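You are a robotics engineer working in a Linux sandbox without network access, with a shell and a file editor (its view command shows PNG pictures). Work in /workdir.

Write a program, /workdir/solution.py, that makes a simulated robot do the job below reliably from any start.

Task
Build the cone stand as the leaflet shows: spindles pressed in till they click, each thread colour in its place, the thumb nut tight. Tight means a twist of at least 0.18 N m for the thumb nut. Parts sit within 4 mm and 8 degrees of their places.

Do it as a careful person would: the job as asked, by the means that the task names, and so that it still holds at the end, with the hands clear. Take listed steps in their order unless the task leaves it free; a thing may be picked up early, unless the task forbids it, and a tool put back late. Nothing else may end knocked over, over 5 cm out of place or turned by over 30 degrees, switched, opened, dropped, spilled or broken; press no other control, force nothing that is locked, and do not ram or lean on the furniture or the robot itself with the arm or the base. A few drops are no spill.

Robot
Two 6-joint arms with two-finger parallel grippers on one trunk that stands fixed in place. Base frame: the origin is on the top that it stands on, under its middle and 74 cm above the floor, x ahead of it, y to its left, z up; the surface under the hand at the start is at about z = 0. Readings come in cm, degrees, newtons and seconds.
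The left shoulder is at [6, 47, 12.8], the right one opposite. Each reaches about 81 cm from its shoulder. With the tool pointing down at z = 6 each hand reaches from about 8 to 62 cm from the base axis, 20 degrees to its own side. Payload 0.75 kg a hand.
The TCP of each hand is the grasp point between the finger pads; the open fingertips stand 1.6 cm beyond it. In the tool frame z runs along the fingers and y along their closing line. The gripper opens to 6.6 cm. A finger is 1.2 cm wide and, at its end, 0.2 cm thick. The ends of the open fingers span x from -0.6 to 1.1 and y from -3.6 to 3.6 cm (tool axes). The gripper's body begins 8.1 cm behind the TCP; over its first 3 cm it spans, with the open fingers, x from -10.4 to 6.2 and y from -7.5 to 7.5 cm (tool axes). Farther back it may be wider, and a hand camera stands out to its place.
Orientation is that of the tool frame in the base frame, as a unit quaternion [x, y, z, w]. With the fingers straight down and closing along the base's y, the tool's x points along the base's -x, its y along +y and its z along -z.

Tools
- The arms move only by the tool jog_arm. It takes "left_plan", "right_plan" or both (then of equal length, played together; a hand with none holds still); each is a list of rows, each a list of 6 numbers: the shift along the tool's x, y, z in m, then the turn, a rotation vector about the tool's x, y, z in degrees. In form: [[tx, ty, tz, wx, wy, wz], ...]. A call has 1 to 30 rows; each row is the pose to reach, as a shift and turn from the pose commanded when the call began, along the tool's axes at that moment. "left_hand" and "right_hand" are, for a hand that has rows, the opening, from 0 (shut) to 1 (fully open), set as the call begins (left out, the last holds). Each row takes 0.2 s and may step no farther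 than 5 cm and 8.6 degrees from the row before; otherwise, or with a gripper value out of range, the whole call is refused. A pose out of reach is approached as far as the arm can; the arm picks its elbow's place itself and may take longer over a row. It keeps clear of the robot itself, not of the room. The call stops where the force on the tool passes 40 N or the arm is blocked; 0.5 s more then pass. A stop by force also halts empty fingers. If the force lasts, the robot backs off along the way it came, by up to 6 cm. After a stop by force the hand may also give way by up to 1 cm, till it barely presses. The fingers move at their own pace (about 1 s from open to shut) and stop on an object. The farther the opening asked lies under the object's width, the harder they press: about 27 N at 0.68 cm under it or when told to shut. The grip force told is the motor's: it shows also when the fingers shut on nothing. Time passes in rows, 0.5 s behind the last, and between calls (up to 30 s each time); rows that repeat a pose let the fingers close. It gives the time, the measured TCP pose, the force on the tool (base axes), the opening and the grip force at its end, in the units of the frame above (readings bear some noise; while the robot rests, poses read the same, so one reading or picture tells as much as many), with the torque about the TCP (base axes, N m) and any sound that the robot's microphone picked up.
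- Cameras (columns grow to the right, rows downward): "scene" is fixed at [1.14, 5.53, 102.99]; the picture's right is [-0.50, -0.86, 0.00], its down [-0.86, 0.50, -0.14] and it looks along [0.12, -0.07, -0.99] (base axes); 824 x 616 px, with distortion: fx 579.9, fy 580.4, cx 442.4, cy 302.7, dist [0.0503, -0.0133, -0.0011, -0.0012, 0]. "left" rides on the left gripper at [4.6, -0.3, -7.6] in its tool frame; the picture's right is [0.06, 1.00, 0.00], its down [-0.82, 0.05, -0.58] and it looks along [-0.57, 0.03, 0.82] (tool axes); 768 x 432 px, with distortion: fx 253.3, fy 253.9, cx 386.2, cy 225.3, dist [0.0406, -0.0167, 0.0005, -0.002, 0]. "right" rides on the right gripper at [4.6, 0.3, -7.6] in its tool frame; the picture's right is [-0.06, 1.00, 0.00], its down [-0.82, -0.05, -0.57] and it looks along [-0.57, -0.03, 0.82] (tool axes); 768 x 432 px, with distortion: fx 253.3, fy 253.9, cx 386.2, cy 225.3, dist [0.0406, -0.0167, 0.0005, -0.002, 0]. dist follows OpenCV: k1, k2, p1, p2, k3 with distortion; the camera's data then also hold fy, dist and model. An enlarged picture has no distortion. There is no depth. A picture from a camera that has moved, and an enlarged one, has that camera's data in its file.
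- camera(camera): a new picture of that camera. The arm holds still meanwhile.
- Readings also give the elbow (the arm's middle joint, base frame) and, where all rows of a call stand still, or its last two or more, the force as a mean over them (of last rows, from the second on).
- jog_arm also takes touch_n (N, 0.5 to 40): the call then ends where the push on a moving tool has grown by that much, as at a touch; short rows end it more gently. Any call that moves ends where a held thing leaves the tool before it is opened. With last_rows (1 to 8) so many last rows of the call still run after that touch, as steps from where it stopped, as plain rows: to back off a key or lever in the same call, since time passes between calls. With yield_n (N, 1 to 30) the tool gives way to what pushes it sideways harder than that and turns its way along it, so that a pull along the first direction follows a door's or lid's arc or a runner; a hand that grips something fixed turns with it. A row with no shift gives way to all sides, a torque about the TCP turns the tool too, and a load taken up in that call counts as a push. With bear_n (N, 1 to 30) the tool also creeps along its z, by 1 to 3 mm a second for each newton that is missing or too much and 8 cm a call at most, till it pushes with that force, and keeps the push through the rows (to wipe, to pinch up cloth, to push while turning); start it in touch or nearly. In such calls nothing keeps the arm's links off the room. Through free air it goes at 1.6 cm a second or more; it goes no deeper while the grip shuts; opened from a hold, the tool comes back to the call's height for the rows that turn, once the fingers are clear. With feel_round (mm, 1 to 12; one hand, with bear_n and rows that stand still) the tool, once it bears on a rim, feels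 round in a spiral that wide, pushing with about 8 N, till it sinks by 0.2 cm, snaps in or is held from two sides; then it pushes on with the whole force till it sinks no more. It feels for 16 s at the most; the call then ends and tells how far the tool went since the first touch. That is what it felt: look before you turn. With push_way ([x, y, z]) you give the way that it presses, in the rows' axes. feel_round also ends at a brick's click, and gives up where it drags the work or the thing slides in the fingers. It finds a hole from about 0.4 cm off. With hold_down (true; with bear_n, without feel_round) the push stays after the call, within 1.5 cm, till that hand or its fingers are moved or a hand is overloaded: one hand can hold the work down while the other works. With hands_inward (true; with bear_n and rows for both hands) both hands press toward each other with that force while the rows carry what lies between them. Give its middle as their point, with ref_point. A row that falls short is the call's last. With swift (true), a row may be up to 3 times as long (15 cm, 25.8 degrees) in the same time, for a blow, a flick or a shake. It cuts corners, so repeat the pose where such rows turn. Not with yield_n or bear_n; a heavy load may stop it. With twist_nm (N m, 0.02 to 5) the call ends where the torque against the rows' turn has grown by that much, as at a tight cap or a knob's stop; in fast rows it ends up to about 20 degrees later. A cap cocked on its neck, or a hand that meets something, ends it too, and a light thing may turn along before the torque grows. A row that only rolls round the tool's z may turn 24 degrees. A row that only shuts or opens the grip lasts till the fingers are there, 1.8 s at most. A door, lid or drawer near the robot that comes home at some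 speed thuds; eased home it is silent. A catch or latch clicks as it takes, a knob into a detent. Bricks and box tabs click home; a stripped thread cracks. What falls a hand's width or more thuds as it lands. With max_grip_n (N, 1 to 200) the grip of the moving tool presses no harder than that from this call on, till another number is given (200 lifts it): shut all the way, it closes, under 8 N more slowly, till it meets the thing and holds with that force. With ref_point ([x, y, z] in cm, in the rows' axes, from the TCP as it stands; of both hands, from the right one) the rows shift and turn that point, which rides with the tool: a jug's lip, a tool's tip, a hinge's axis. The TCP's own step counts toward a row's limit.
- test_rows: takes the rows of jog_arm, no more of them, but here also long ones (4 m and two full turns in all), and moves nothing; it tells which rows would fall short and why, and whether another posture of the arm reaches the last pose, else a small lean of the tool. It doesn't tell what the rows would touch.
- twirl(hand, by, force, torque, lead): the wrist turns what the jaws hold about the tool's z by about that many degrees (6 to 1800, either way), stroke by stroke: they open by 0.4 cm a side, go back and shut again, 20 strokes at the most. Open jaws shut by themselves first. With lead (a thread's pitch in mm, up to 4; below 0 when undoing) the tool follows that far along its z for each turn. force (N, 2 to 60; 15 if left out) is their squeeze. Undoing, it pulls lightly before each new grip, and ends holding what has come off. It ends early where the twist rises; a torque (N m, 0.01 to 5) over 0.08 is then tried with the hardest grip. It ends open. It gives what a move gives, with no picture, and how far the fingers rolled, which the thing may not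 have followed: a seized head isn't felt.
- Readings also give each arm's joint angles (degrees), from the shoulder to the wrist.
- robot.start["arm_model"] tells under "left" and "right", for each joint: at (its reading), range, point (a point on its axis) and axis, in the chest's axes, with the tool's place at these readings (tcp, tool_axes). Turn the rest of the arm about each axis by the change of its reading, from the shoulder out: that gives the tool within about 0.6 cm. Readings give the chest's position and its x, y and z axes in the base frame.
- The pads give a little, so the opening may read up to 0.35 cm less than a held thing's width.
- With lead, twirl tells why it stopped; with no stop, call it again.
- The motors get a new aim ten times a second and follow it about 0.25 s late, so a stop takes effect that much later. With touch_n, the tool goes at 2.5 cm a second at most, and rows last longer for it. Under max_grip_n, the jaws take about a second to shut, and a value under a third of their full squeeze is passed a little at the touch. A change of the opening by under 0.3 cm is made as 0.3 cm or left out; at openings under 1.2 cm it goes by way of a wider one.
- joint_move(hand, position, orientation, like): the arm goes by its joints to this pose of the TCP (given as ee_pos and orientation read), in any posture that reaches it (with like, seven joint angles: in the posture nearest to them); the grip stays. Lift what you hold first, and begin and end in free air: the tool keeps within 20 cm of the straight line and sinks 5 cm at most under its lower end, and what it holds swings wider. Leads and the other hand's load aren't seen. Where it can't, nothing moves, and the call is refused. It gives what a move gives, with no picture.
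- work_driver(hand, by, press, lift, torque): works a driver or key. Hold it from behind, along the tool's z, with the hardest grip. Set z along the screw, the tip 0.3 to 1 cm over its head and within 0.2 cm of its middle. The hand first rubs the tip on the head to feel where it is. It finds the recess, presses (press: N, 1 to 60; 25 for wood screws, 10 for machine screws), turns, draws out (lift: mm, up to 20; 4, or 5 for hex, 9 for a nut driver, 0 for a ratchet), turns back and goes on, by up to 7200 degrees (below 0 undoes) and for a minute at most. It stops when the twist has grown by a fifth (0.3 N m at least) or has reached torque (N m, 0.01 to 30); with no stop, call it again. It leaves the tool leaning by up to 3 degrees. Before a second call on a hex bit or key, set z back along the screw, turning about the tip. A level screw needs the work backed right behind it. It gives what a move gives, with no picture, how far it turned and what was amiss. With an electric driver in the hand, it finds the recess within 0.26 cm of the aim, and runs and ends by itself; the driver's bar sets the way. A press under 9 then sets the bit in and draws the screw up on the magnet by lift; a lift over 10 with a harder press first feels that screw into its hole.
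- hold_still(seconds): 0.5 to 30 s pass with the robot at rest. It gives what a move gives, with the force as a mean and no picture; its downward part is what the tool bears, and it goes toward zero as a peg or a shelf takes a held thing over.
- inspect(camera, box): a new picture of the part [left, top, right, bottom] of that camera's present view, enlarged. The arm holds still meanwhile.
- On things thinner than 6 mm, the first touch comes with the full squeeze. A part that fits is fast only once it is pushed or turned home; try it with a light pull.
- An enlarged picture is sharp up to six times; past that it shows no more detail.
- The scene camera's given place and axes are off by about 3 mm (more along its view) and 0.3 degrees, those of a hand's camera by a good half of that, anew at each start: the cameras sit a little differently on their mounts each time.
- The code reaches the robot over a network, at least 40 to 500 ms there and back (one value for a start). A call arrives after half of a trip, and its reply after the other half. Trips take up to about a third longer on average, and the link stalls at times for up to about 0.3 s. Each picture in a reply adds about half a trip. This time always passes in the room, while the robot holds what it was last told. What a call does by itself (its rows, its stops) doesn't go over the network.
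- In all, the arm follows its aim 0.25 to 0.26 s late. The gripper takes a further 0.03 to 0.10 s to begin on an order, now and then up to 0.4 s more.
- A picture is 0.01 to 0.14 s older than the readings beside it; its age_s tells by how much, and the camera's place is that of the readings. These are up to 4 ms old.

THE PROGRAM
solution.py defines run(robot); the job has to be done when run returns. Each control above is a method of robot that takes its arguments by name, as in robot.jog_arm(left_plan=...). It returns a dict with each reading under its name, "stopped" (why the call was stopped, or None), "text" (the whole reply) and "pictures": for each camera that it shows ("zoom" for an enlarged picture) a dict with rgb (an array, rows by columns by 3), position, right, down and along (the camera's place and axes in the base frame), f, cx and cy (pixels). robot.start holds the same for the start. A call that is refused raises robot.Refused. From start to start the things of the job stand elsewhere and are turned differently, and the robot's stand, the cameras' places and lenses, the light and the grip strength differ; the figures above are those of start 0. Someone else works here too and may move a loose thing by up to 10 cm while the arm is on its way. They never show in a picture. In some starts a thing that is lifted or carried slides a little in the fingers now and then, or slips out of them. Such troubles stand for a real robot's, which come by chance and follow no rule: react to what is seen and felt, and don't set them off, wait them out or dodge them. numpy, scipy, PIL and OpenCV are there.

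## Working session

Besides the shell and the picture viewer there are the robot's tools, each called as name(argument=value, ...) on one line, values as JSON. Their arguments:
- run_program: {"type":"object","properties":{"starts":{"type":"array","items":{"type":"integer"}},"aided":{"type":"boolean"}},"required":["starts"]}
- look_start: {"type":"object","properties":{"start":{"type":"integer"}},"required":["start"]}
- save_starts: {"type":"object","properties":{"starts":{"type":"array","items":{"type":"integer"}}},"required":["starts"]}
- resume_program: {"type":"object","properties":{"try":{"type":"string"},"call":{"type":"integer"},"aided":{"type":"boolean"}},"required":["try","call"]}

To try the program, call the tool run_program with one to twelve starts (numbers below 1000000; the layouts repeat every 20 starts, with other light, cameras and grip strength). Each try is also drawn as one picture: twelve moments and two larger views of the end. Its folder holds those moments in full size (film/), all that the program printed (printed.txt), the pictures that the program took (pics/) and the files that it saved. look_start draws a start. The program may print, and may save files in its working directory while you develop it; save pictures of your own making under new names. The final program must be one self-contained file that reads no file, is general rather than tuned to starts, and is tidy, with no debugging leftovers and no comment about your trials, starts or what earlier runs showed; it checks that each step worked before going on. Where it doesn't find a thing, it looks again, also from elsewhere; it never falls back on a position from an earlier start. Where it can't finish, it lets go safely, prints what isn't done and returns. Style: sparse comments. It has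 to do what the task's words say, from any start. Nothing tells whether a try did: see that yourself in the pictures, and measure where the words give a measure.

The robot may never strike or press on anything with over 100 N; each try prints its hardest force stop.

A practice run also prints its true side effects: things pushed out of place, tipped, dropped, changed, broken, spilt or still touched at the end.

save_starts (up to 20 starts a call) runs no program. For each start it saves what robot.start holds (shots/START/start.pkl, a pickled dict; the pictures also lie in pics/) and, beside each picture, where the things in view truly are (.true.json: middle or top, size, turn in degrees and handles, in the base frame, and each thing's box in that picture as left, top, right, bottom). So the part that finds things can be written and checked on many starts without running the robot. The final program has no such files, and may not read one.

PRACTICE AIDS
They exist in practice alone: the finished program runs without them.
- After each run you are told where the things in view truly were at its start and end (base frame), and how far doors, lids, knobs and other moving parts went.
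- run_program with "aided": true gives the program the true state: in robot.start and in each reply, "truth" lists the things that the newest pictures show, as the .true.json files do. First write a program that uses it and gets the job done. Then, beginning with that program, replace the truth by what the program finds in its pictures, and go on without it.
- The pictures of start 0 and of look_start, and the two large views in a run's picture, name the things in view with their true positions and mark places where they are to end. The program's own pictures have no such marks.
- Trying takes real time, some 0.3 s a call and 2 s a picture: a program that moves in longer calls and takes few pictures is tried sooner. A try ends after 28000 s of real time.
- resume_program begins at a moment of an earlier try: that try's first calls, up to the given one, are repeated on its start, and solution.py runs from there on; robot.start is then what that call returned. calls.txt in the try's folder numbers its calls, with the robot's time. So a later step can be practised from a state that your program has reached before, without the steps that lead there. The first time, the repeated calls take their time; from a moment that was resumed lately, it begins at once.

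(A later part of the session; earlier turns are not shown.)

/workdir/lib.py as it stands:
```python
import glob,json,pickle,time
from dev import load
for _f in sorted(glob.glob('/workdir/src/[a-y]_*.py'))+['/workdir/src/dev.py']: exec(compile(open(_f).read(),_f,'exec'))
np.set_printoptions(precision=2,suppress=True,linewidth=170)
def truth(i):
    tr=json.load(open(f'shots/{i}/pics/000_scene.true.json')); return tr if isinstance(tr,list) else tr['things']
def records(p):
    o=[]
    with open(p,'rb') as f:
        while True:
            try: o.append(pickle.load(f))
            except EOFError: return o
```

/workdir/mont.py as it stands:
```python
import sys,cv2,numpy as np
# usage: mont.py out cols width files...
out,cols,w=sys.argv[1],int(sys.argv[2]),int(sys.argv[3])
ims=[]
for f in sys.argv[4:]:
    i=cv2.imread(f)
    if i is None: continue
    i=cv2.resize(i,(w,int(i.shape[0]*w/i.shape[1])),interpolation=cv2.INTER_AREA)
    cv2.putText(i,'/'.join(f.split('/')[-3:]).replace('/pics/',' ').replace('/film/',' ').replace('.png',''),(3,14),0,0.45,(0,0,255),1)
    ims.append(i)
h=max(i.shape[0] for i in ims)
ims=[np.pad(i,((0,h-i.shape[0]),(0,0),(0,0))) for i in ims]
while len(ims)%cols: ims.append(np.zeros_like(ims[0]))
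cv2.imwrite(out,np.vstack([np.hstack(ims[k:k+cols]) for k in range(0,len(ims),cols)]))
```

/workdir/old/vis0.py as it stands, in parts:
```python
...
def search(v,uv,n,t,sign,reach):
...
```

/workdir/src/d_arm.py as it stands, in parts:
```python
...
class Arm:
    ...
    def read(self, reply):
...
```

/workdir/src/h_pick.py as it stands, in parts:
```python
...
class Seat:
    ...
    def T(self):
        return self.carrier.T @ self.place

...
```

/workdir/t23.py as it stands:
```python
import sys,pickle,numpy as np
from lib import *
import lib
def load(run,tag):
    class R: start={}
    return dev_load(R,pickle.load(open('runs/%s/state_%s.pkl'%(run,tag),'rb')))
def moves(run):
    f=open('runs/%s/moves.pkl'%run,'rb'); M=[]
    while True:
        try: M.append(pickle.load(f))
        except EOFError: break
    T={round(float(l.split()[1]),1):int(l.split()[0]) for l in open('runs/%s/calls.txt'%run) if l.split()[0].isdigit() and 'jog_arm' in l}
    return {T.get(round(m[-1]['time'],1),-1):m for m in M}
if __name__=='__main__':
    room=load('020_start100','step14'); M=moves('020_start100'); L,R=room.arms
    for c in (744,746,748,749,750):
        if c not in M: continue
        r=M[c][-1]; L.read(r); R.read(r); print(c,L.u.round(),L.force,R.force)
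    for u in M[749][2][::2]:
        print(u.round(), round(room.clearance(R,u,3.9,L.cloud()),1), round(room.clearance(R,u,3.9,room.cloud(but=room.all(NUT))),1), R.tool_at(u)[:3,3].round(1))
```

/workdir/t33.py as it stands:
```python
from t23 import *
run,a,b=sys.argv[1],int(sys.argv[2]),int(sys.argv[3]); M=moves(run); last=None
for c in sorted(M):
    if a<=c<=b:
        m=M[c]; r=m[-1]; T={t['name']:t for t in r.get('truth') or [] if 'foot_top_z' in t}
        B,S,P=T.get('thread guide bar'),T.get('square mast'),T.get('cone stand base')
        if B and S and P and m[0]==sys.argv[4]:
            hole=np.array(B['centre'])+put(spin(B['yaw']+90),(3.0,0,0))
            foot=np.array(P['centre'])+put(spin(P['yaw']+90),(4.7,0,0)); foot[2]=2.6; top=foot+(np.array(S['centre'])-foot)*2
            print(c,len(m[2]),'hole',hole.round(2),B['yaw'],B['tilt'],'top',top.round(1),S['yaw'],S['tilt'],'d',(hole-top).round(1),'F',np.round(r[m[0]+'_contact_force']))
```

```bash
cd /workdir; python3 t33.py 024_start220 476 631 right | head -120; ls runs/024_start220/f*bar* | head -40
```

```text
478 30 hole [ 8.7  -1.25  1.2 ] 89.0 0 top [30.2 -1.9 25.8] -91.0 0 d [-21.5   0.7 -24.6] F [ 0. -0. -0.]
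479 17 hole [ 8.7  -1.25  1.2 ] 89.0 0 top [30.2 -1.9 25.8] -91.0 0 d [-21.5   0.7 -24.6] F [-1. -0.  1.]
481 4 hole [ 8.7  -1.25  1.2 ] 89.0 0 top [30.2 -1.9 25.8] -91.0 0 d [-21.5   0.7 -24.6] F [1. 1. 2.]
482 5 hole [ 8.7  -1.25  1.2 ] 89.0 0 top [30.2 -1.9 25.8] -91.0 0 d [-21.5   0.7 -24.6] F [ 0. -0.  2.]
483 3 hole [ 8.7  -1.25  1.2 ] 89.0 0 top [30.2 -1.9 25.8] -91.0 0 d [-21.5   0.7 -24.6] F [1. 2. 4.]
484 6 hole [ 8.6  -1.25  4.5 ] 89.0 0 top [30.2 -1.9 25.8] -91.0 0 d [-21.6   0.7 -21.3] F [-0.  0. -3.]
485 30 hole [19.01 -1.61 30.1 ] -4.0 20 top [30.2 -1.9 25.8] -91.0 0 d [-11.2   0.3   4.3] F [2. 6. 2.]
486 20 hole [30.3  -3.75 28.3 ] -91.0 4 top [30.2 -1.9 25.8] -91.0 0 d [ 0.1 -1.8  2.5] F [3. 8. 3.]
490 6 hole [30.4  -1.75 27.6 ] -91.0 2 top [30.2 -1.9 25.8] -91.0 0 d [0.2 0.2 1.8] F [-3. -8. -5.]
491 2 hole [30.4  -1.75 27.4 ] -91.0 2 top [30.2 -1.9 25.8] -91.0 0 d [0.2 0.2 1.6] F [-2. -5. -3.]
492 2 hole [30.4  -1.65 27.  ] -91.0 2 top [30.2 -1.9 25.8] -91.0 0 d [0.2 0.3 1.2] F [-3. -7. -5.]
493 2 hole [30.5  -1.75 26.9 ] -91.0 2 top [30.2 -1.9 25.8] -91.0 0 d [0.3 0.2 1.1] F [-1. -0. -2.]
494 2 hole [30.4  -1.75 26.8 ] -91.0 2 top [30.2 -1.9 25.8] -91.0 0 d [0.2 0.2 1. ] F [1. 2. 2.]
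495 2 hole [30.4 -1.8 26.5] -92.0 2 top [30.2 -1.9 25.8] -91.0 0 d [0.2 0.1 0.7] F [0. 1. 0.]
496 2 hole [30.2 -1.7 25.7] -90.0 2 top [30.2 -1.9 25.8] -91.0 0 d [-0.   0.2 -0.1] F [4. 8. 3.]
497 2 hole [30.2  -1.85 25.6 ] -91.0 2 top [30.2 -1.9 25.8] -91.0 0 d [-0.   0.1 -0.2] F [1. 1. 1.]
498 2 hole [30.3  -1.85 25.5 ] -91.0 2 top [30.2 -1.9 25.8] -91.0 0 d [ 0.1  0.1 -0.3] F [ 1. -0.  1.]
499 2 hole [30.2 -1.5 26.6] -90.0 2 top [30.2 -1.9 25.8] -91.0 0 d [-0.   0.4  0.8] F [ 1.  3. -2.]
500 2 hole [30.2  -1.75 26.6 ] -91.0 3 top [30.2 -1.9 25.8] -91.0 0 d [-0.   0.2  0.8] F [-1. -6. -4.]
501 2 hole [30.4  -1.65 26.6 ] -91.0 3 top [30.2 -1.9 25.8] -91.0 0 d [0.2 0.3 0.8] F [ 0. -1. -0.]
502 2 hole [30.3  -1.85 26.1 ] -91.0 3 top [30.2 -1.9 25.8] -91.0 0 d [0.1 0.1 0.3] F [-0. -1. -1.]
503 2 hole [30.3  -1.65 26.1 ] -91.0 3 top [30.2 -1.9 25.8] -91.0 0 d [0.1 0.3 0.3] F [-1. -4. -2.]
504 2 hole [30.3  -1.65 26.  ] -91.0 3 top [30.2 -1.9 25.8] -91.0 0 d [0.1 0.3 0.2] F [0. 0. 2.]
505 2 hole [30.3 -1.9 25.5] -92.0 3 top [30.2 -1.9 25.8] -91.0 0 d [ 0.1  0.  -0.3] F [-1. -5. -2.]
506 2 hole [30.4  -1.65 25.3 ] -91.0 3 top [30.2 -1.9 25.8] -91.0 0 d [ 0.2  0.3 -0.5] F [-0.  0.  0.]
507 2 hole [30.4  -1.85 24.7 ] -91.0 2 top [30.2 -2.1 25.8] -91.0 1 d [ 0.2  0.3 -1.1] F [3. 9. 4.]
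511 2 hole [30.3  -1.85 24.6 ] -91.0 2 top [30.2 -1.9 25.8] -91.0 0 d [ 0.1  0.1 -1.2] F [-2. -1. -0.]
512 2 hole [30.3 -1.9 24.4] -92.0 1 top [30.2 -1.9 25.8] -91.0 0 d [ 0.1  0.  -1.4] F [0. 0. 2.]
513 2 hole [30.3 -1.8 24. ] -92.0 2 top [30.2 -1.9 25.8] -91.0 0 d [ 0.1  0.1 -1.8] F [-0. -2. -1.]
516 2 hole [30.1 -1.7 23.7] -92.0 1 top [30.  -1.7 25.8] -91.0 0 d [ 0.1  0.  -2.1] F [2. 8. 3.]
517 2 hole [30.1 -1.8 23.7] -92.0 1 top [30.  -1.9 25.8] -91.0 0 d [ 0.1  0.1 -2.1] F [1. 3. 6.]
518 2 hole [30.1 -1.8 23.7] -92.0 1 top [30.  -1.9 25.8] -91.0 1 d [ 0.1  0.1 -2.1] F [0. 0. 6.]
519 2 hole [30.1  -2.05 24.4 ] -91.0 2 top [30.  -2.1 25.8] -91.0 1 d [ 0.1  0.1 -1.4] F [3. 8. 2.]
520 2 hole [30.   -1.75 24.1 ] -91.0 2 top [29.8 -1.7 25.8] -91.0 1 d [ 0.2 -0.  -1.7] F [-0. -1. -1.]
521 2 hole [30.   -1.75 24.1 ] -91.0 2 top [29.8 -1.7 25.8] -91.0 1 d [ 0.2 -0.  -1.7] F [ 0. -1.  0.]
522 2 hole [30.2  -1.65 23.9 ] -91.0 2 top [30.  -1.7 25.8] -91.0 0 d [ 0.2  0.1 -1.9] F [-0.  0.  1.]
523 2 hole [30.2 -1.9 23.7] -92.0 1 top [30.  -1.9 25.8] -91.0 0 d [ 0.2  0.  -2.1] F [-2. -7. -0.]
524 2 hole [30.2  -1.55 23.7 ] -91.0 2 top [30.  -1.7 25.8] -91.0 0 d [ 0.2  0.2 -2.1] F [-0. -2.  5.]
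525 2 hole [30.2 -1.8 23.7] -92.0 1 top [30.  -1.9 25.8] -92.0 0 d [ 0.2  0.1 -2.1] F [-2. -5.  4.]
526 2 hole [30.   -1.85 24.4 ] -91.0 2 top [29.8 -1.9 25.8] -91.0 1 d [ 0.2  0.1 -1.4] F [3. 8. 2.]
529 2 hole [29.8 -1.8 24.6] -92.0 2 top [29.8 -1.7 25.8] -91.0 1 d [-0.  -0.1 -1.2] F [-1. -7. -3.]
530 2 hole [29.8 -1.7 24.4] -92.0 2 top [29.6 -1.7 25.8] -91.0 1 d [ 0.2  0.  -1.4] F [-2. -7. -2.]
531 2 hole [29.8  -1.45 24.3 ] -91.0 2 top [29.6 -1.5 25.8] -91.0 1 d [ 0.2  0.1 -1.5] F [ 2. -0.  1.]
532 2 hole [29.7 -1.7 24. ] -92.0 1 top [29.6 -1.7 25.8] -91.0 1 d [ 0.1  0.  -1.8] F [ 0. -6. -2.]
533 2 hole [29.8 -1.7 23.9] -92.0 1 top [29.6 -1.7 25.8] -91.0 1 d [ 0.2  0.  -1.9] F [ 1. -3. -0.]
534 2 hole [29.8 -1.6 23.7] -92.0 1 top [29.6 -1.7 25.8] -91.0 1 d [ 0.2  0.1 -2.1] F [2. 1. 4.]
535 2 hole [29.8 -1.6 23.7] -92.0 1 top [29.6 -1.7 25.8] -91.0 1 d [ 0.2  0.1 -2.1] F [ 2. -1.  4.]
536 2 hole [29.8 -1.7 23.7] -92.0 1 top [29.6 -1.7 25.8] -91.0 1 d [ 0.2  0.  -2.1] F [ 1. -4.  4.]
537 2 hole [29.9 -1.6 24.4] -92.0 2 top [29.8 -1.7 25.8] -91.0 1 d [ 0.1  0.1 -1.4] F [ 1.  1. -3.]
538 2 hole [29.8  -1.75 24.4 ] -91.0 2 top [29.8 -1.7 25.8] -91.0 1 d [-0.  -0.  -1.4] F [-1. -7. -3.]
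539 2 hole [29.9 -1.7 24.3] -92.0 2 top [29.8 -1.7 25.8] -91.0 1 d [ 0.1  0.  -1.5] F [1. 2. 2.]
540 2 hole [29.8 -1.7 24.3] -92.0 2 top [29.8 -1.7 25.8] -91.0 1 d [-0.   0.  -1.5] F [ 0. -0.  1.]
541 2 hole [29.8 -1.8 23.8] -92.0 1 top [29.6 -1.9 25.8] -91.0 1 d [ 0.2  0.1 -2. ] F [-2. -6. -3.]
542 2 hole [29.9 -1.7 23.8] -92.0 1 top [29.8 -1.7 25.8] -91.0 1 d [ 0.1  0.  -2. ] F [-0. -1. -1.]
543 2 hole [29.8 -1.7 23.8] -92.0 1 top [29.6 -1.9 25.8] -91.0 1 d [ 0.2  0.2 -2. ] F [-1. -5.  0.]
544 2 hole [29.8 -1.8 23.7] -92.0 2 top [29.6 -1.9 25.8] -91.0 1 d [ 0.2  0.1 -2.1] F [4. 5. 7.]
545 2 hole [29.8 -1.8 23.6] -92.0 2 top [29.8 -1.9 25.8] -91.0 1 d [-0.   0.1 -2.2] F [ 1. -0.  9.]
546 2 hole [29.8  -1.75 24.3 ] -91.0 4 top [29.6 -1.7 25.8] -91.0 1 d [ 0.2 -0.  -1.5] F [3. 6. 2.]
549 2 hole [29.7 -1.9 24.5] -92.0 3 top [29.6 -1.9 25.8] -91.0 1 d [ 0.1  0.  -1.3] F [-0. -7. -2.]
550 2 hole [29.7 -1.6 24.4] -92.0 4 top [29.6 -1.7 25.8] -91.0 2 d [ 0.1  0.1 -1.4] F [ 3. -3. -0.]
551 2 hole [29.6  -1.55 24.4 ] -91.0 3 top [29.6 -1.7 25.8] -91.0 2 d [-0.   0.2 -1.4] F [ 2. -5. -1.]
552 2 hole [29.6 -1.7 24.2] -92.0 3 top [29.6 -1.7 25.8] -91.0 2 d [-0.   0.  -1.6] F [ 3. -4.  0.]
553 2 hole [29.6 -1.7 24. ] -92.0 2 top [29.5 -1.7 25.8] -91.0 2 d [ 0.1  0.  -1.8] F [ 3. -3. -2.]
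554 2 hole [29.6 -1.6 23.7] -92.0 2 top [29.5 -1.7 25.8] -91.0 2 d [ 0.1  0.1 -2.1] F [ 4. -3.  0.]
555 2 hole [29.6 -1.6 23.7] -92.0 2 top [29.5 -1.7 25.8] -91.0 2 d [ 0.1  0.1 -2.1] F [ 4. -0.  5.]
556 2 hole [29.6 -1.6 23.7] -92.0 2 top [29.5 -1.7 25.8] -91.0 2 d [ 0.1  0.1 -2.1] F [ 4. -3.  3.]
557 2 hole [29.7 -1.7 24.6] -92.0 3 top [29.7 -1.7 25.8] -92.0 1 d [-0.   0.  -1.2] F [ 3.  2. -2.]
558 2 hole [29.7 -1.9 24.2] -92.0 3 top [29.7 -1.9 25.8] -92.0 2 d [-0.   0.  -1.6] F [4. 3. 3.]
559 2 hole [29.6 -1.9 24.1] -92.0 3 top [29.5 -1.9 25.8] -91.0 2 d [ 0.1  0.  -1.7] F [ 4. -4.  0.]
560 2 hole [29.6 -1.8 24. ] -92.0 3 top [29.5 -1.9 25.8] -91.0 2 d [ 0.1  0.1 -1.8] F [ 2. -6. -1.]
561 2 hole [29.6 -1.7 23.9] -92.0 2 top [29.5 -1.7 25.8] -91.0 2 d [ 0.1  0.  -1.9] F [5. 1. 2.]
562 2 hole [29.6 -1.8 23.7] -92.0 2 top [29.5 -1.9 25.8] -91.0 2 d [ 0.1  0.1 -2.1] F [ 4. -4.  1.]
563 2 hole [29.6 -1.8 23.7] -92.0 2 top [29.5 -1.9 25.8] -91.0 2 d [ 0.1  0.1 -2.1] F [ 4. -4.  3.]
564 2 hole [29.6 -1.7 23.7] -92.0 2 top [29.5 -1.7 25.8] -91.0 2 d [ 0.1  0.  -2.1] F [ 3. -5.  4.]
565 2 hole [29.7  -1.75 23.9 ] -91.0 2 top [29.7 -1.7 25.8] -91.0 1 d [-0.  -0.  -1.9] F [5. 9. 1.]
566 2 hole [29.4 -1.7 24.7] -92.0 4 top [29.7 -1.9 25.8] -91.0 1 d [-0.3  0.2 -1.1] F [ 1. -5. -2.]
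569 2 hole [29.3  -2.55 24.6 ] -91.0 5 top [29.5 -2.3 25.8] -91.0 2 d [-0.2 -0.2 -1.2] F [ 7. 11.  4.]
570 2 hole [29.3  -2.75 24.6 ] -91.0 4 top [29.5 -2.4 25.8] -91.0 3 d [-0.2 -0.3 -1.2] F [4. 8. 5.]
571 2 hole [29.4 -3.  24.6] -92.0 4 top [29.6 -2.7 25.8] -92.0 3 d [-0.2 -0.3 -1.2] F [5. 5. 3.]
572 2 hole [29.4 -3.  24.6] -92.0 4 top [29.6 -2.6 25.8] -92.0 3 d [-0.2 -0.4 -1.2] F [4. 4. 3.]
573 2 hole [29.3  -2.75 25.2 ] -91.0 4 top [29.6 -2.4 25.8] -92.0 2 d [-0.3 -0.3 -0.6] F [ 4.  0. -5.]
574 2 hole [29.4  -2.75 25.2 ] -91.0 4 top [29.6 -2.4 25.8] -92.0 2 d [-0.2 -0.3 -0.6] F [5. 4. 2.]
575 2 hole [29.3  -2.85 25.2 ] -91.0 4 top [29.6 -2.6 25.8] -92.0 3 d [-0.3 -0.2 -0.6] F [ 3.  1. -0.]
576 2 hole [29.3  -2.85 25.1 ] -91.0 4 top [29.6 -2.6 25.8] -92.0 3 d [-0.3 -0.2 -0.7] F [7. 7. 6.]
577 2 hole [29.3  -2.85 25.1 ] -91.0 4 top [29.6 -2.6 25.8] -92.0 3 d [-0.3 -0.2 -0.7] F [4. 4. 4.]
578 2 hole [29.3  -2.85 25.1 ] -91.0 4 top [29.6 -2.6 25.8] -92.0 3 d [-0.3 -0.2 -0.7] F [ 6.  6. -2.]
579 2 hole [29.3  -2.85 25.1 ] -91.0 4 top [29.4 -2.4 25.8] -92.0 3 d [-0.1 -0.4 -0.7] F [ 7. 10. -1.]
582 2 hole [29.6 -3.7 25.2] -92.0 5 top [29.7 -3.4 26. ] -96.0 3 d [-0.1 -0.3 -0.8] F [ 8. 14.  4.]
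583 2 hole [29.7 -3.8 25.1] -92.0 5 top [29.9 -3.4 26. ] -96.0 3 d [-0.2 -0.4 -0.9] F [6. 6. 4.]
584 2 hole [29.4  -3.65 25.1 ] -91.0 5 top [29.6 -3.4 26.2] -96.0 4 d [-0.2 -0.2 -1.1] F [6. 5. 3.]
585 2 hole [29.4  -3.65 25.  ] -91.0 5 top [29.6 -3.4 26.2] -96.0 4 d [-0.2 -0.2 -1.2] F [7. 5. 5.]
586 2 hole [29.4  -3.55 24.9 ] -91.0 5 top [29.6 -3.4 26.2] -96.0 4 d [-0.2 -0.1 -1.3] F [8. 4. 5.]
587 2 hole [29.4  -3.65 24.9 ] -91.0 5 top [29.6 -3.4 26. ] -96.0 4 d [-0.2 -0.2 -1.1] F [7. 6. 8.]
588 2 hole [29.5  -3.65 24.8 ] -91.0 5 top [29.6 -3.4 26. ] -96.0 3 d [-0.1 -0.2 -1.2] F [10.  5.  7.]
589 2 hole [29.5 -3.6 24.7] -92.0 5 top [29.6 -3.4 26. ] -96.0 3 d [-0.1 -0.2 -1.3] F [10.  5. 11.]
590 2 hole [29.5 -3.6 24.7] -92.0 5 top [29.6 -3.3 26. ] -96.0 3 d [-0.1 -0.3 -1.3] F [ 9.  2. 12.]
591 2 hole [29.3  -3.75 24.9 ] -91.0 5 top [29.5 -3.6 26.2] -97.0 4 d [-0.2 -0.1 -1.3] F [ 7. 13.  1.]
592 2 hole [29.5 -3.8 24.9] -92.0 5 top [29.5 -3.6 26.2] -97.0 4 d [-0.  -0.2 -1.3] F [ 4.  2. -1.]
593 2 hole [29.7  -3.65 24.8 ] -91.0 5 top [29.9 -3.4 26. ] -97.0 3 d [-0.2 -0.2 -1.2] F [ 3. -2. -2.]
594 2 hole [29.6 -3.6 24.8] -92.0 5 top [29.7 -3.4 26.2] -97.0 3 d [-0.1 -0.2 -1.4] F [ 4. -4. -3.]
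595 2 hole [29.6 -3.5 24.8] -92.0 5 top [29.7 -3.4 26.2] -97.0 3 d [-0.1 -0.1 -1.4] F [ 4. -3.  1.]
596 2 hole [29.5 -3.7 25.1] -92.0 5 top [29.7 -3.4 26.2] -97.0 3 d [-0.2 -0.3 -1.1] F [ 5.  6. -4.]
599 2 hole [29.6  -4.15 25.2 ] -91.0 6 top [29.8 -3.9 26.2] -99.0 4 d [-0.2 -0.3 -1. ] F [ 9. 12.  3.]
600 2 hole [29.8 -4.4 25.1] -92.0 6 top [30.  -4.2 26.2] -100.0 4 d [-0.2 -0.2 -1.1] F [ 5.  3. -1.]
601 2 hole [29.8 -4.4 25.1] -92.0 6 top [30.  -4.2 26.2] -100.0 4 d [-0.2 -0.2 -1.1] F [8. 6. 3.]
602 2 hole [29.9 -4.5 25. ] -92.0 5 top [30.2 -4.2 26. ] -100.0 3 d [-0.3 -0.3 -1. ] F [5. 2. 3.]
603 2 hole [29.8 -4.3 25.5] -92.0 6 top [30.1 -4.  26.2] -100.0 4 d [-0.3 -0.3 -0.7] F [ 6.  8. -1.]
604 2 hole [29.7  -4.35 25.5 ] -91.0 6 top [29.9 -4.2 26.2] -100.0 4 d [-0.2 -0.2 -0.7] F [ 3.  1. -2.]
605 2 hole [29.8  -4.45 25.5 ] -91.0 5 top [30.1 -4.1 26.2] -100.0 3 d [-0.3 -0.4 -0.7] F [ 4.  0. -3.]
606 2 hole [29.8 -4.4 25.4] -92.0 5 top [30.1 -4.1 26. ] -100.0 3 d [-0.3 -0.3 -0.6] F [5. 1. 0.]
607 2 hole [29.9 -4.5 25.4] -92.0 5 top [30.1 -4.1 26. ] -100.0 3 d [-0.2 -0.4 -0.6] F [ 6.  0. -0.]
608 2 hole [29.6  -4.35 25.6 ] -91.0 5 top [29.9 -4.1 26.4] -100.0 4 d [-0.3 -0.3 -0.8] F [ 6.  8. -2.]
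609 2 hole [29.7  -4.35 25.7 ] -91.0 5 top [29.9 -4.1 26.2] -100.0 4 d [-0.2 -0.3 -0.5] F [ 4.  5. -4.]
612 2 hole [29.9  -4.66 25.8 ] -93.0 6 top [30.2 -4.3 26.2] -101.0 3 d [-0.3 -0.4 -0.4] F [ 5.  4. -3.]
613 2 hole [30.   -4.86 25.8 ] -93.0 5 top [30.3 -4.5 26. ] -101.0 3 d [-0.3 -0.4 -0.2] F [ 4.  2. -2.]
614 2 hole [29.9  -4.86 25.8 ] -93.0 5 top [30.1 -4.4 26. ] -101.0 3 d [-0.2 -0.5 -0.2] F [ 5.  4. -0.]
615 2 hole [30.   -4.86 25.7 ] -93.0 5 top [30.1 -4.4 26. ] -101.0 3 d [-0.1 -0.5 -0.3] F [ 5.  2. -0.]
616 2 hole [29.8 -4.7 26.2] -92.0 6 top [30.2 -4.2 26.2] -101.0 3 d [-0.4 -0.5 -0. ] F [6. 8. 3.]
617 2 hole [28.8 -4.8 26.3] -92.0 5 top [31.3 -4.  25.8] -101.0 0 d [-2.5 -0.8  0.5] F [-1. -2. -1.]
618 2 hole [30.   -5.26 25.6 ] -93.0 5 top [31.5 -4.  25.8] -101.0 1 d [-1.5 -1.3 -0.2] F [3. 6. 2.]
runs/024_start220/f057_guidebar_0.jpg
runs/024_start220/f058_gaugeguidebar_0.jpg
runs/024_start220/f058_gaugeguidebar_1.jpg
runs/024_start220/f059_gaugeguidebar_0.jpg
runs/024_start220/f059_gaugeguidebar_1.jpg
runs/024_start220/f060_gaugeguidebar_0.jpg
runs/024_start220/f060_gaugeguidebar_1.jpg
runs/024_start220/f061_gaugeguidebar_0.jpg
runs/024_start220/f061_gaugeguidebar_1.jpg
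runs/024_start220/f062_gaugeguidebar_0.jpg
runs/024_start220/f062_gaugeguidebar_1.jpg
runs/024_start220/f063_gaugeguidebar_0.jpg
runs/024_start220/f063_gaugeguidebar_1.jpg
runs/024_start220/f064_gaugeguidebar_0.jpg
runs/024_start220/f064_gaugeguidebar_1.jpg
runs/024_start220/f065_gaugeguidebar_0.jpg
runs/024_start220/f065_gaugeguidebar_1.jpg
runs/024_start220/f066_gaugeguidebar_0.jpg
runs/024_start220/f066_gaugeguidebar_1.jpg
runs/024_start220/f067_gaugeguidebar_0.jpg
runs/024_start220/f067_gaugeguidebar_1.jpg
runs/024_start220/f068_gaugeguidebar_0.jpg
runs/024_start220/f068_gaugeguidebar_1.jpg
runs/024_start220/f068_gaugeguidebar_2.jpg
runs/024_start220/f069_gaugeguidebar_0.jpg
runs/024_start220/f069_gaugeguidebar_1.jpg
runs/024_start220/f070_gaugeguidebar_0.jpg
runs/024_start220/f070_gaugeguidebar_1.jpg
runs/024_start220/f070_gaugeguidebar_2.jpg
runs/024_start220/f071_gaugeguidebar_0.jpg
runs/024_start220/f071_gaugeguidebar_1.jpg
runs/024_start220/f072_gaugeguidebar_0.jpg
runs/024_start220/f072_gaugeguidebar_1.jpg
runs/024_start220/f072_gaugeguidebar_2.jpg
```

```bash
cd /workdir; awk '/STATE step12/{f=1} f' runs/024_start220/notes.txt | cut -c1-330 | sed -n 9,36p; python3 mont.py /tmp/a.jpg 2 800 runs/024_start220/f058_gaugeguidebar_0.jpg runs/024_start220/f058_gaugeguidebar_1.jpg runs/024_start220/f059_gaugeguidebar_0.jpg runs/024_start220/f059_gaugeguidebar_1.jpg runs/024_start220/f060_gaugeguidebar_0.jpg runs/024_start220/f060_gaugeguidebar_1.jpg
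```

```text
grip guide bar 2.51 2.6 [-0.14 -0.03  0.12] 21.2
watch 1.96 [105.  62.]
  gauge base [-0.01 -0.04  0.    0.    0.   -0.  ] mast [-0.   -0.    0.    0.8   0.25  0.31]  bar [-0.02  0.    0.05 -0.38 -1.64  0.22] cam [ 0.14  0.02  0.11 -0.39 -0.01  0.05] cam [ 0.31  0.19 -0.05 -0.04 -0.2   0.16] 0/0 9/9 51/78 84/97 40/43 44/54 rough [ 0.11  0.38 -0.11  0.25  0.19  0.39]
  gauge base [-0.    0.    0.    0.    0.    0.01] mast [-0.   -0.    0.    0.03  0.02  0.04]  bar [ 0.   -0.01 -0.   -0.02 -0.12  0.03] cam [-0.01 -0.02  0.   -0.01  0.01  0.02] cam [ 0.02  0.    0.   -0.01 -0.04  0.  ] 0/0 9/9 46/77 75/100 33/43 29/42 rough 
lined guide bar [0.64 0.68 0.73] [0.17 0.31 0.12] [ 0.14 -2.29  0.17] release 0.
  sunk -0.87 [-0.04 -0.07] Fz 1.1
  sunk -1.68 [ 0.06 -0.1 ] Fz 4.2
watch 8.95 [75. 62.]
  gauge base [-0.   -0.01 -0.    0.    0.   -0.11] mast [ 0.   -0.   -0.    0.04 -0.01 -0.28]  bar [-0.01  0.01  0.    0.35 -0.49  0.14] cam [-0.09  0.03 -0.08  0.08 -0.17  0.04] cam [-0.03 -0.   -0.06 -0.08  0.08 -0.24] 0/0 9/9 17/20 43/44 38/40 53/58 rough [-0.24 -0.06 -0.05  0.07  0.01  0.07]
  gauge base [-0.  0. -0. -0.  0. -0.] mast [ 0.    0.   -0.   -0.02  0.05 -0.01]  bar [ 0.   -0.    0.01 -0.01 -0.09 -0.03] cam [-0.01  0.   -0.01 -0.   -0.01 -0.  ] cam [-0.01  0.   -0.   -0.03  0.01  0.01] 0/0 9/10 17/18 39/45 33/40 54/61 rough 
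  is in 0.86 -1.55 [ 0.14 -0.1 ] 1.4
  sunk -0.71 [0.02 0.03] Fz -0.6
watch 6.77 [75. 62.]
  gauge base [-0.01 -0.01 -0.    0.    0.   -0.05] mast [-0.   -0.   -0.01  0.19 -0.39 -0.23]  bar [ 0.   -0.   -0.06  0.2  -0.51 -0.29] cam [-0.35 -0.17 -0.45  0.08 -0.15 -0.09] cam [-0.09 -0.01 -0.41  0.19  0.   -0.15] 0/0 7/10 17/22 30/31 33/38 51/61 rough [-0.62 -0.07 -0.22 -0.05  0.02 -0.05]
  gauge base [-0. -0.  0.  0. -0.  0.] mast [-0.   -0.    0.    0.16 -0.03 -0.01]  bar [-0.01 -0.01 -0.    0.   -0.17 -0.04] cam [ 0.01 -0.06  0.01  0.01 -0.01 -0.01] cam [ 0.06 -0.   -0.03  0.01 -0.04  0.01] 0/0 6/9 12/18 35/44 29/38 44/62 rough 
  is in 0.73 -0.08 [ 0.31 -0.06] 2.18
  sunk -0.49 [ 0.08 -0.09] Fz 6.
  sunk -0.48 [ 0.1  -0.02] Fz 4.1
watch 7.48 [75. 62.]
  gauge base [-0.03  0.   -0.    0.   -0.   -0.07] mast [-0.   -0.   -0.    0.43 -0.42 -0.05]  bar [-0.    0.    0.05  0.21  0.43  0.16] cam [-0.14 -0.21  0.02  0.08 -0.15 -0.12] cam [ 0.11  0.07 -0.16 -0.15 -0.1   0.02] 0/0 8/8 17/18 46/52 38/41 44/59 rough [-0.19 -0.05 -0.18  0.09  0.22  0.24]
  gauge base [-0.  0. -0.  0.  0. -0.] mast [ 0.   -0.   -0.    0.    0.02 -0.02]  bar [ 0.01 -0.01  0.   -0.01 -0.08 -0.06] cam [-0.   -0.03 -0.01  0.01 -0.02 -0.01] cam [ 0.01  0.   -0.01 -0.01 -0.01 -0.01] 0/0 7/8 7/9 41/52 31/40 36/60 rough 
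  is in 0.67 0.28 [ 0.3  -0.13] 1.29
  sunk -0.47 [ 0.06 -0.05] Fz 4.1
  sunk -0.47 [ 0.1  -0.08] Fz 8.8
watch 7.54 [74. 62.]
  gauge base [-0.02 -0.01 -0.    0.   -0.   -0.02] mast [-0.   -0.   -0.    0.32 -0.51 -0.02]  bar [ 0.   -0.   -0.01 -0.06  0.4   0.08] cam [-0.06 -0.17 -0.07 -0.03 -0.07 -0.07] cam [ 0.02  0.07 -0.31  0.09 -0.13 -0.03] 0/0 0/2 16/18 43/50 40/41 38/59 rough [-0.2  -0.01 -0.1  -0.06  0.17  0.22]
  gauge base [ 0.  0. -0. -0.  0. -0.] mast [ 0.    0.   -0.   -0.    0.03 -0.02]  bar [ 0.   -0.   -0.   -0.01 -0.01 -0.05] cam [ 0.01 -0.03  0.    0.01 -0.01 -0.01] cam [ 0.01  0.   -0.02 -0.    0.   -0.  ] 0/0 0/2 7/9 34/51 31/39 35/60 rough 
  is in 0.67 0.27 [ 0.31 -0.15] 1.6
```

View /tmp/a.jpg

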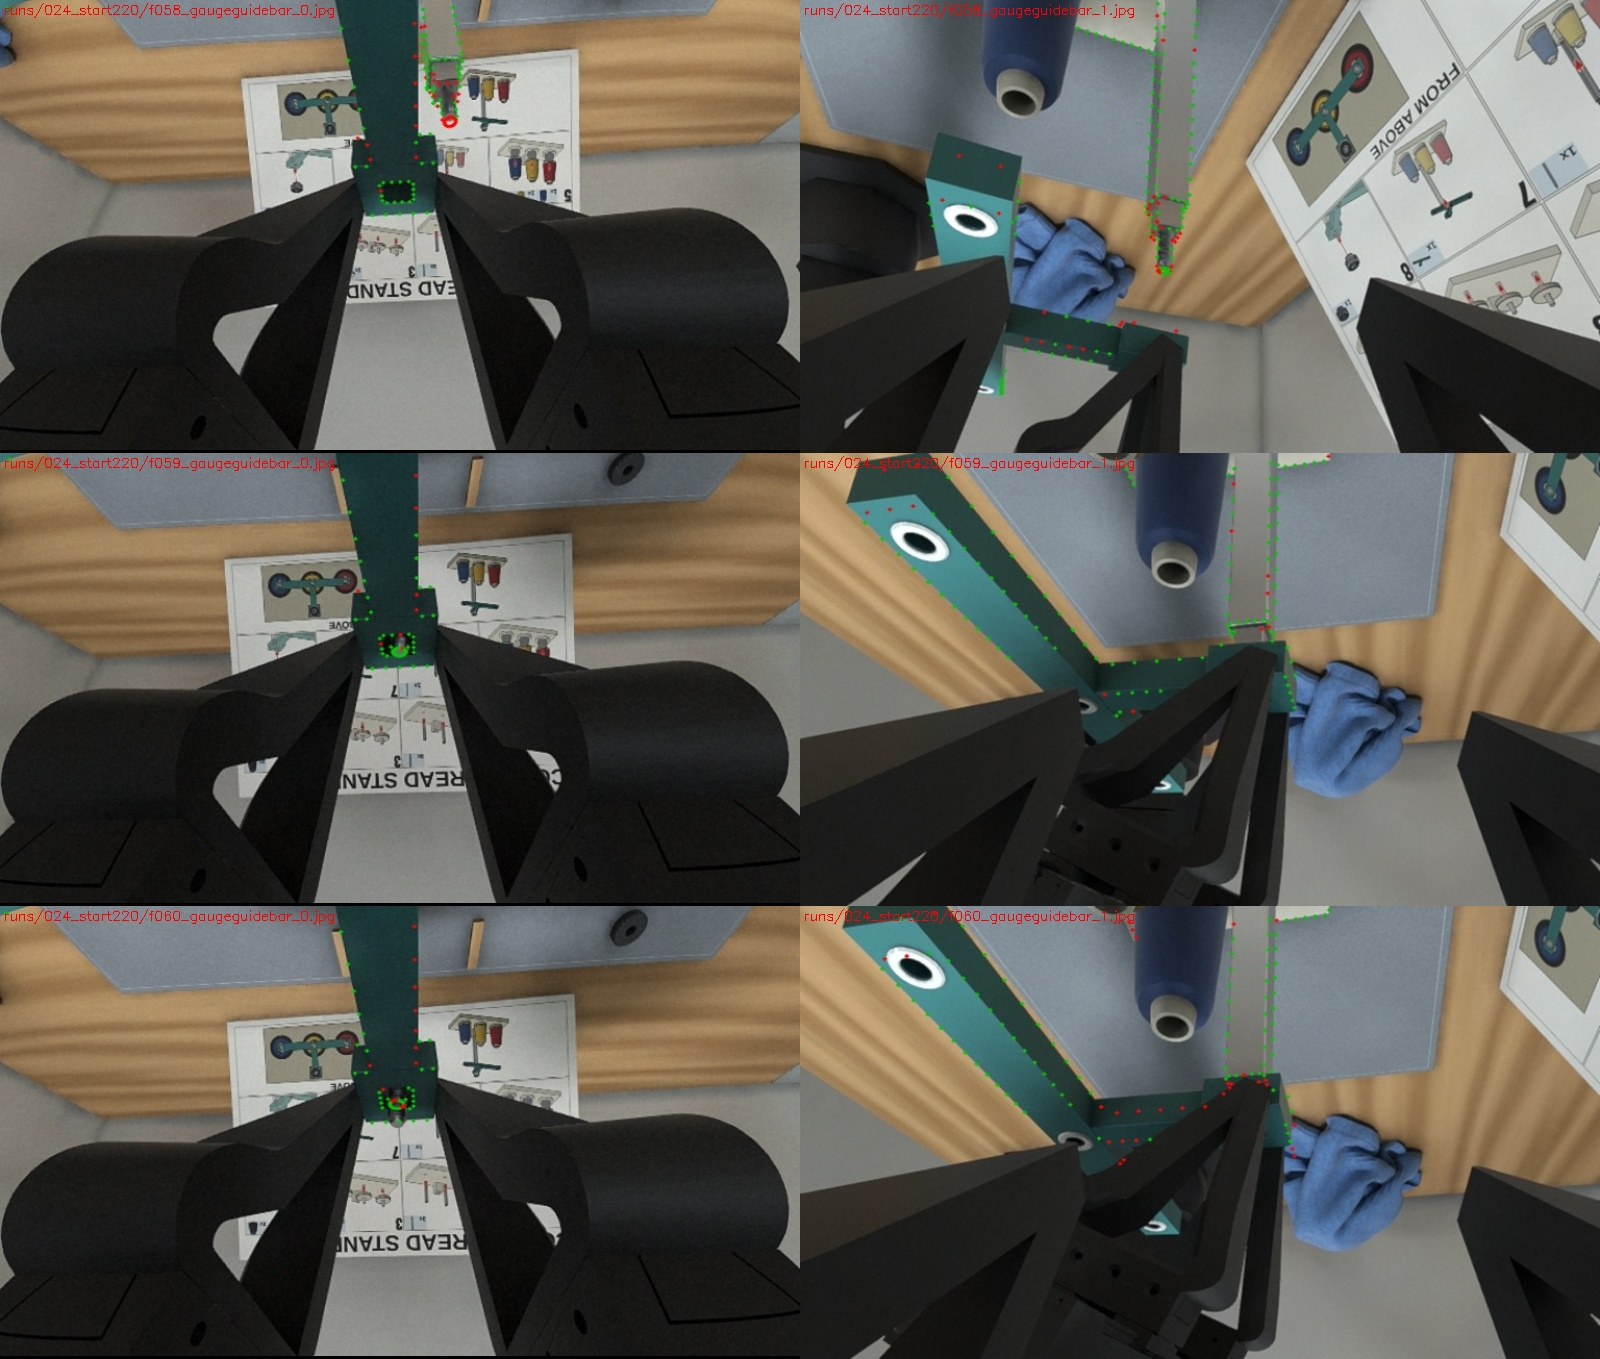

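```bash
cd /workdir; cat > t40.py <<'E'
# bar step: notes beside the true height of the bar over the tenon's mouth
from t23 import *
import re
for run in sys.argv[1:]:
    txt=open('runs/%s/notes.txt'%run).read()
    a=re.search(r'STATE step12 call (\d+)',txt); b=re.search(r'STATE step13 call (\d+)',txt)
    if not a: continue
    part=txt[a.end():b.start() if b else None]
    M=moves(run); lo=int(a.group(1)); hi=int(b.group(1)) if b else max(M)
    seq=[]
    for l in part.split('\n'):
        if l.startswith('  sunk'): seq.append('s'+l.split()[1])
        elif l.startswith('  is in'): seq.append('I(%s %s)'%tuple(l.split()[2:4]))
        elif l.startswith('lined'): seq.append('\n  LINED')
        elif l.startswith('TROUBLE'): seq.append('\n  '+l[:70])
        elif l.startswith('plan'): seq.append('\n  '+l[:75])
    print(run,hi-lo,'calls',' '.join(seq)[:900])
    zs=[]; last=lo
    for c in sorted(M):
        if lo<=c<=hi:
            r=M[c][-1]; T={t['name']:t for t in r.get('truth') or [] if 'foot_top_z' in t}
            B=T.get('thread guide bar')
            if B and 22<B['centre'][2]<27: zs.append(('|' if c-last>1 else '')+'%.1f'%(B['centre'][2]-24.75))
            last=c
    print('   true',' '.join(zs)[:520])
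E
python3 t40.py 024_start221 024_start239 024_start224 024_start232 024_start230
```

```text
024_start221 245 calls 
  plan guide bar right 2.83 4.8 tilt 28. at [0.   0.   1.17] [  65.76   26.69 
  LINED s0.37 s0.35 s0.34 
  LINED s0.24 s0.26 s0.24 
  LINED s0.32 s0.29 s0.3 
  LINED s0.25 s0.21 s0.24 
  LINED s0.22 s0.21 s0.19 
  TROUBLE Lost('the base is not where it was') call 700 
  TROUBLE Lost('the base is not where it was') call 719 
  TROUBLE Lost('the base is not where it was') call 739 
  TROUBLE Lost('the base is not where it was') call 758 
  LINED
   true 1.8 1.6 1.6 1.6 1.6 1.6 1.8 1.8 1.4 1.4 1.4 1.4 1.4 1.9 1.9 1.8 1.6 1.6 1.6 1.4 1.4 1.4 2.1 |2.1 2.1 1.9 1.9 1.6 1.6 1.6 1.6 1.6 2.1 1.9 1.9 1.6 1.6 1.6 1.6 1.6 2.1 2.1 1.6 1.6 1.6 1.6 1.6 1.8 1.9 2.1 1.8 1.6 1.6 1.6 1.6 1.6 2.1 2.1 1.8 1.6 1.6 1.6 1.6 1.6 1.6 1.9 1.8 1.6 1.6 1.6 1.6 1.6 1.6 2.1 1.9 1.8 1.6 1.6 1.6 1.6 1.6 2.1 2.1 1.9 1.8 1.6 1.6 1.6 1.6 1.6 1.9 1.6 1.6 1.6 1.6 1.6 1.6 2.1 1.9 1.9 1.6 1.6 1.6 1.6 1.6 2.1 1.9 1.6 1.6 1.4 1.4 1.4 1.6 2.1 2.1 1.9 1.6 1.6 1.6 1.6
024_start239 489 calls 
  plan guide bar right 5.22 4.8 tilt 42. at [0.   0.   1.21] [  36.15    2.9  
  LINED 
  TROUBLE Unfit('the guide bar cannot be fitted as it is held') call 639 s0.51 s-0.61 
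  plan guide bar right 7.21 4.8 tilt 50. at [0.  0.  1.2] [  59.22    9.07  1 
  LINED s0.21 s0.22 s0.21 
  LINED s0.19 s0.13 s0.14 
  LINED s-0.23 s-0.29 s-0.27 
  LINED s0.07 s0.06 s0.07 
  LINED s0.17 s0.15 s0.15 
  TROUBLE Lost('the base is not where it was') call 815 
  LINED s0.06 s0.09 s0.06 
  LINED 
  TROUBLE Unfit('the guide bar cannot be fitted as it is held') call 861 s0.68 s0.66 
  plan guide bar right 4.21 4.8 tilt 42. at [0.   0.   1.21] [  26.17   31.7  
  TROUBLE Lost('the base is not where it was') call 894 
  LINED 
  LINED 
  LINED s0.14 s0.22 s0.17 
  LINED s-0.78 s-0.73 s-0.78 
  LINED s-0.15 s-0.14 s-0.14 
  LINED s-0.81 s-0.8 s-0.81 
  TROUBLE Lost('the base is not where it was') call 1050 

   true |2.1 1.9 1.9 1.9 1.6 1.6 1.6 1.6 1.6 1.8 2.1 2.1 2.1 1.8 1.6 1.6 1.6 1.6 1.8 1.6 1.6 1.6 1.6 1.6 1.8 2.1 2.1 2.1 1.6 1.6 1.6 1.9 2.1 2.1 2.1 1.6 1.6 1.6 1.8 1.6 1.6 1.6 1.9 1.9 1.8 1.6 1.6 1.9 1.9 1.9 1.6 1.6 1.6 2.1 1.9 1.6 1.6 1.6 1.6 1.9 2.1 1.9 1.8 1.6 1.6 1.6 1.9 2.1 2.1 2.1 1.6 1.6 1.6 1.9 1.9 1.8 1.6 1.6 1.6 2.1 1.9 1.8 1.6 1.6 1.9 1.9 1.8 1.6 1.6 1.9 2.1 1.9 1.8 1.8 1.6 2.1 2.1 1.9 1.8 1.6 1.6 1.6 1.9 1.9 1.9 1.8 1.6 1.6 1.9 1.9 1.9 1.6 1.6 1.6 1.9 |1.4 |2.1 |2.1 |1.4 1.4 1.4 1.2 1.1 1.1 0.9 0.9 0.8 0.6 0.6
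024_start224 280 calls 
  plan guide bar left 4.9 4.8 tilt 50. at [0.  0.  1.2] [-26.04  36.95  89.16 
  LINED s-1.4 I(0.88 -1.15) s0.35 s0.35 I(0.99 0.67) s0.29 s0.3 I(0.99 0.56) s0.22 s0.23 I(0.98 0.49) s0.18 s0.18 I(0.99 0.68) s0.71 s0.94 I(0.99 1.06) s0.98 s0.1 I(0.98 0.51) s0.41 s0.59 I(0.99 0.96) s1.27 s1.66 I(0.98 2.46) s1.78 s1.77 I(1. 1.79) s1.77 s1.77 I(1. 2.53) s1.76 s1.71 I(0.98 2.26) s1.75 s1.74 I(0.98 1.77) 
  TROUBLE Trouble('the guide bar does not go onto the tenon') call 725 
  LINED s0.15 s0.15 s-1.31 I(0.86 -1.37) s-0.85 I(0.94 -1.03) s-1.05
   true 2.1 1.9 1.9 1.6 1.2 1.1 1.1 0.1 0.1 |0.1 0.1 0.1 0.1 0.1 0.1 0.1 0.1 0.1 0.1 0.4 |0.1 0.1 0.1 0.1 0.1 0.6 0.6 0.6 0.2 0.1 0.1 0.1 0.1 0.1 0.1 0.4 |0.4 0.4 0.2 0.1 0.1 -0.1 -0.1 -0.1 0.1 0.4 0.4 0.4 0.1 0.1 0.1 0.1 0.1 0.1 0.4 |0.2 0.2 0.1 -0.1 -0.1 0.1 0.1 0.1 0.1 0.1 -0.1 0.1 0.4 |0.4 0.4 0.6 0.6 0.9 0.9 0.9 0.9 0.9 0.9 0.9 |0.9 0.9 0.9 0.9 1.4 1.4 1.4 1.2 1.1 1.1 0.9 0.6 0.2 0.1 0.1 0.1 0.1 0.2 |0.2 0.2 0.2 0.1 0.2 0.4 0.4 0.4 0.4 0.4 0.6 |1.1 1.1 1.1 1.1 1.8 1.6 1.6 1.6 1.6 1.6 1.6 1.6 1.6 1.6 2.1 |1.9 1.8 1.6 1
024_start232 346 calls 
  plan guide bar right 5.41 4.8 tilt 50. at [0.  0.  1.2] [  31.61   21.46  1 
  LINED s-1.15 I(0.92 -1.32) s0.21 s0.24 I(0.86 0.68) s0.31 s0.34 I(0.87 0.44) s0.44 s0.42 I(0.9 0.76) s0.43 s0.43 I(0.92 0.81) s0.41 s0.45 I(0.89 0.63) s0.41 s0.45 I(0.94 1.05) s0.38 s0.39 I(0.88 0.99) s0.44 s0.42 I(0.86 1.25) s0.39 s0.41 I(0.86 0.47) s0.48 s0.45 I(0.89 0.65) s0.4 s0.4 I(0.89 0.65) s0.38 s0.4 I(0.98 0.3) 
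  TROUBLE Trouble('the guide bar does not go onto the tenon') call 826 
  LINED s0.08 s0.07 s0.07 
  LINED s-1.24 I(1. -1.29) s0.04 s0.06 I(0.98 0.57) s-0.02 s0.02 I(0.98 0.28) s-0.97 I(0.99 -1.11) s-1.11
   true 2.1 2.1 1.9 1.6 1.2 0.9 0.1 0.1 0.1 0.1 0.1 |0.1 0.1 0.1 0.1 0.1 0.1 0.1 0.1 0.1 0.1 0.4 |0.6 0.4 0.4 0.1 0.1 0.1 0.1 0.1 0.8 0.6 0.6 0.1 0.1 0.1 0.1 0.1 0.1 0.1 0.1 |0.1 0.1 0.1 0.1 0.4 0.4 0.4 0.2 0.1 0.1 0.1 0.1 0.1 0.4 |0.4 0.4 0.4 0.1 0.1 0.1 0.1 0.1 0.1 0.8 0.4 0.4 0.2 0.1 0.1 0.1 0.1 0.1 0.1 0.4 |0.4 0.4 0.4 0.2 0.1 0.1 0.1 0.1 0.1 0.6 0.2 0.2 0.1 0.1 -0.1 -0.1 0.1 0.1 0.1 |0.2 0.2 0.1 0.1 -0.1 -0.1 -0.1 -0.1 -0.1 0.1 0.1 0.1 -0.1 -0.1 -0.1 -0.1 0.1 0.6 |0.6 0.8 0.4 0.1 0.1 0.1 0.1 0.1 0.2 0.6 0.6 0.6 0.4 0.
024_start230 97 calls 
  plan guide bar left 6.88 4.8 tilt 50. at [0.  0.  1.2] [-22.48  31.17 101.3 
  LINED s-0.27 s0.07 s-0.27 
  LINED s0.32 s0.34 s0.35 
  LINED s-1.17 I(0.98 -1.5) s-0.85 I(0.9 -1.54) s-1.54
   true 2.1 2.1 2.1 1.6 1.6 1.6 1.9 1.9 1.9 2.1 1.6 1.6 1.6 1.9 1.9 1.9 1.9 1.6 1.6 1.6 1.6 1.6 1.9 1.9 1.4 1.4 1.4 1.4 1.4 1.4 1.4 1.4 1.4 1.4 1.4 1.9 1.9 1.8 1.6 1.4 1.4 1.2 0.9 0.1 0.1 0.1 0.1 |0.1 -0.9 |-0.9 -1.2 -1.2
```

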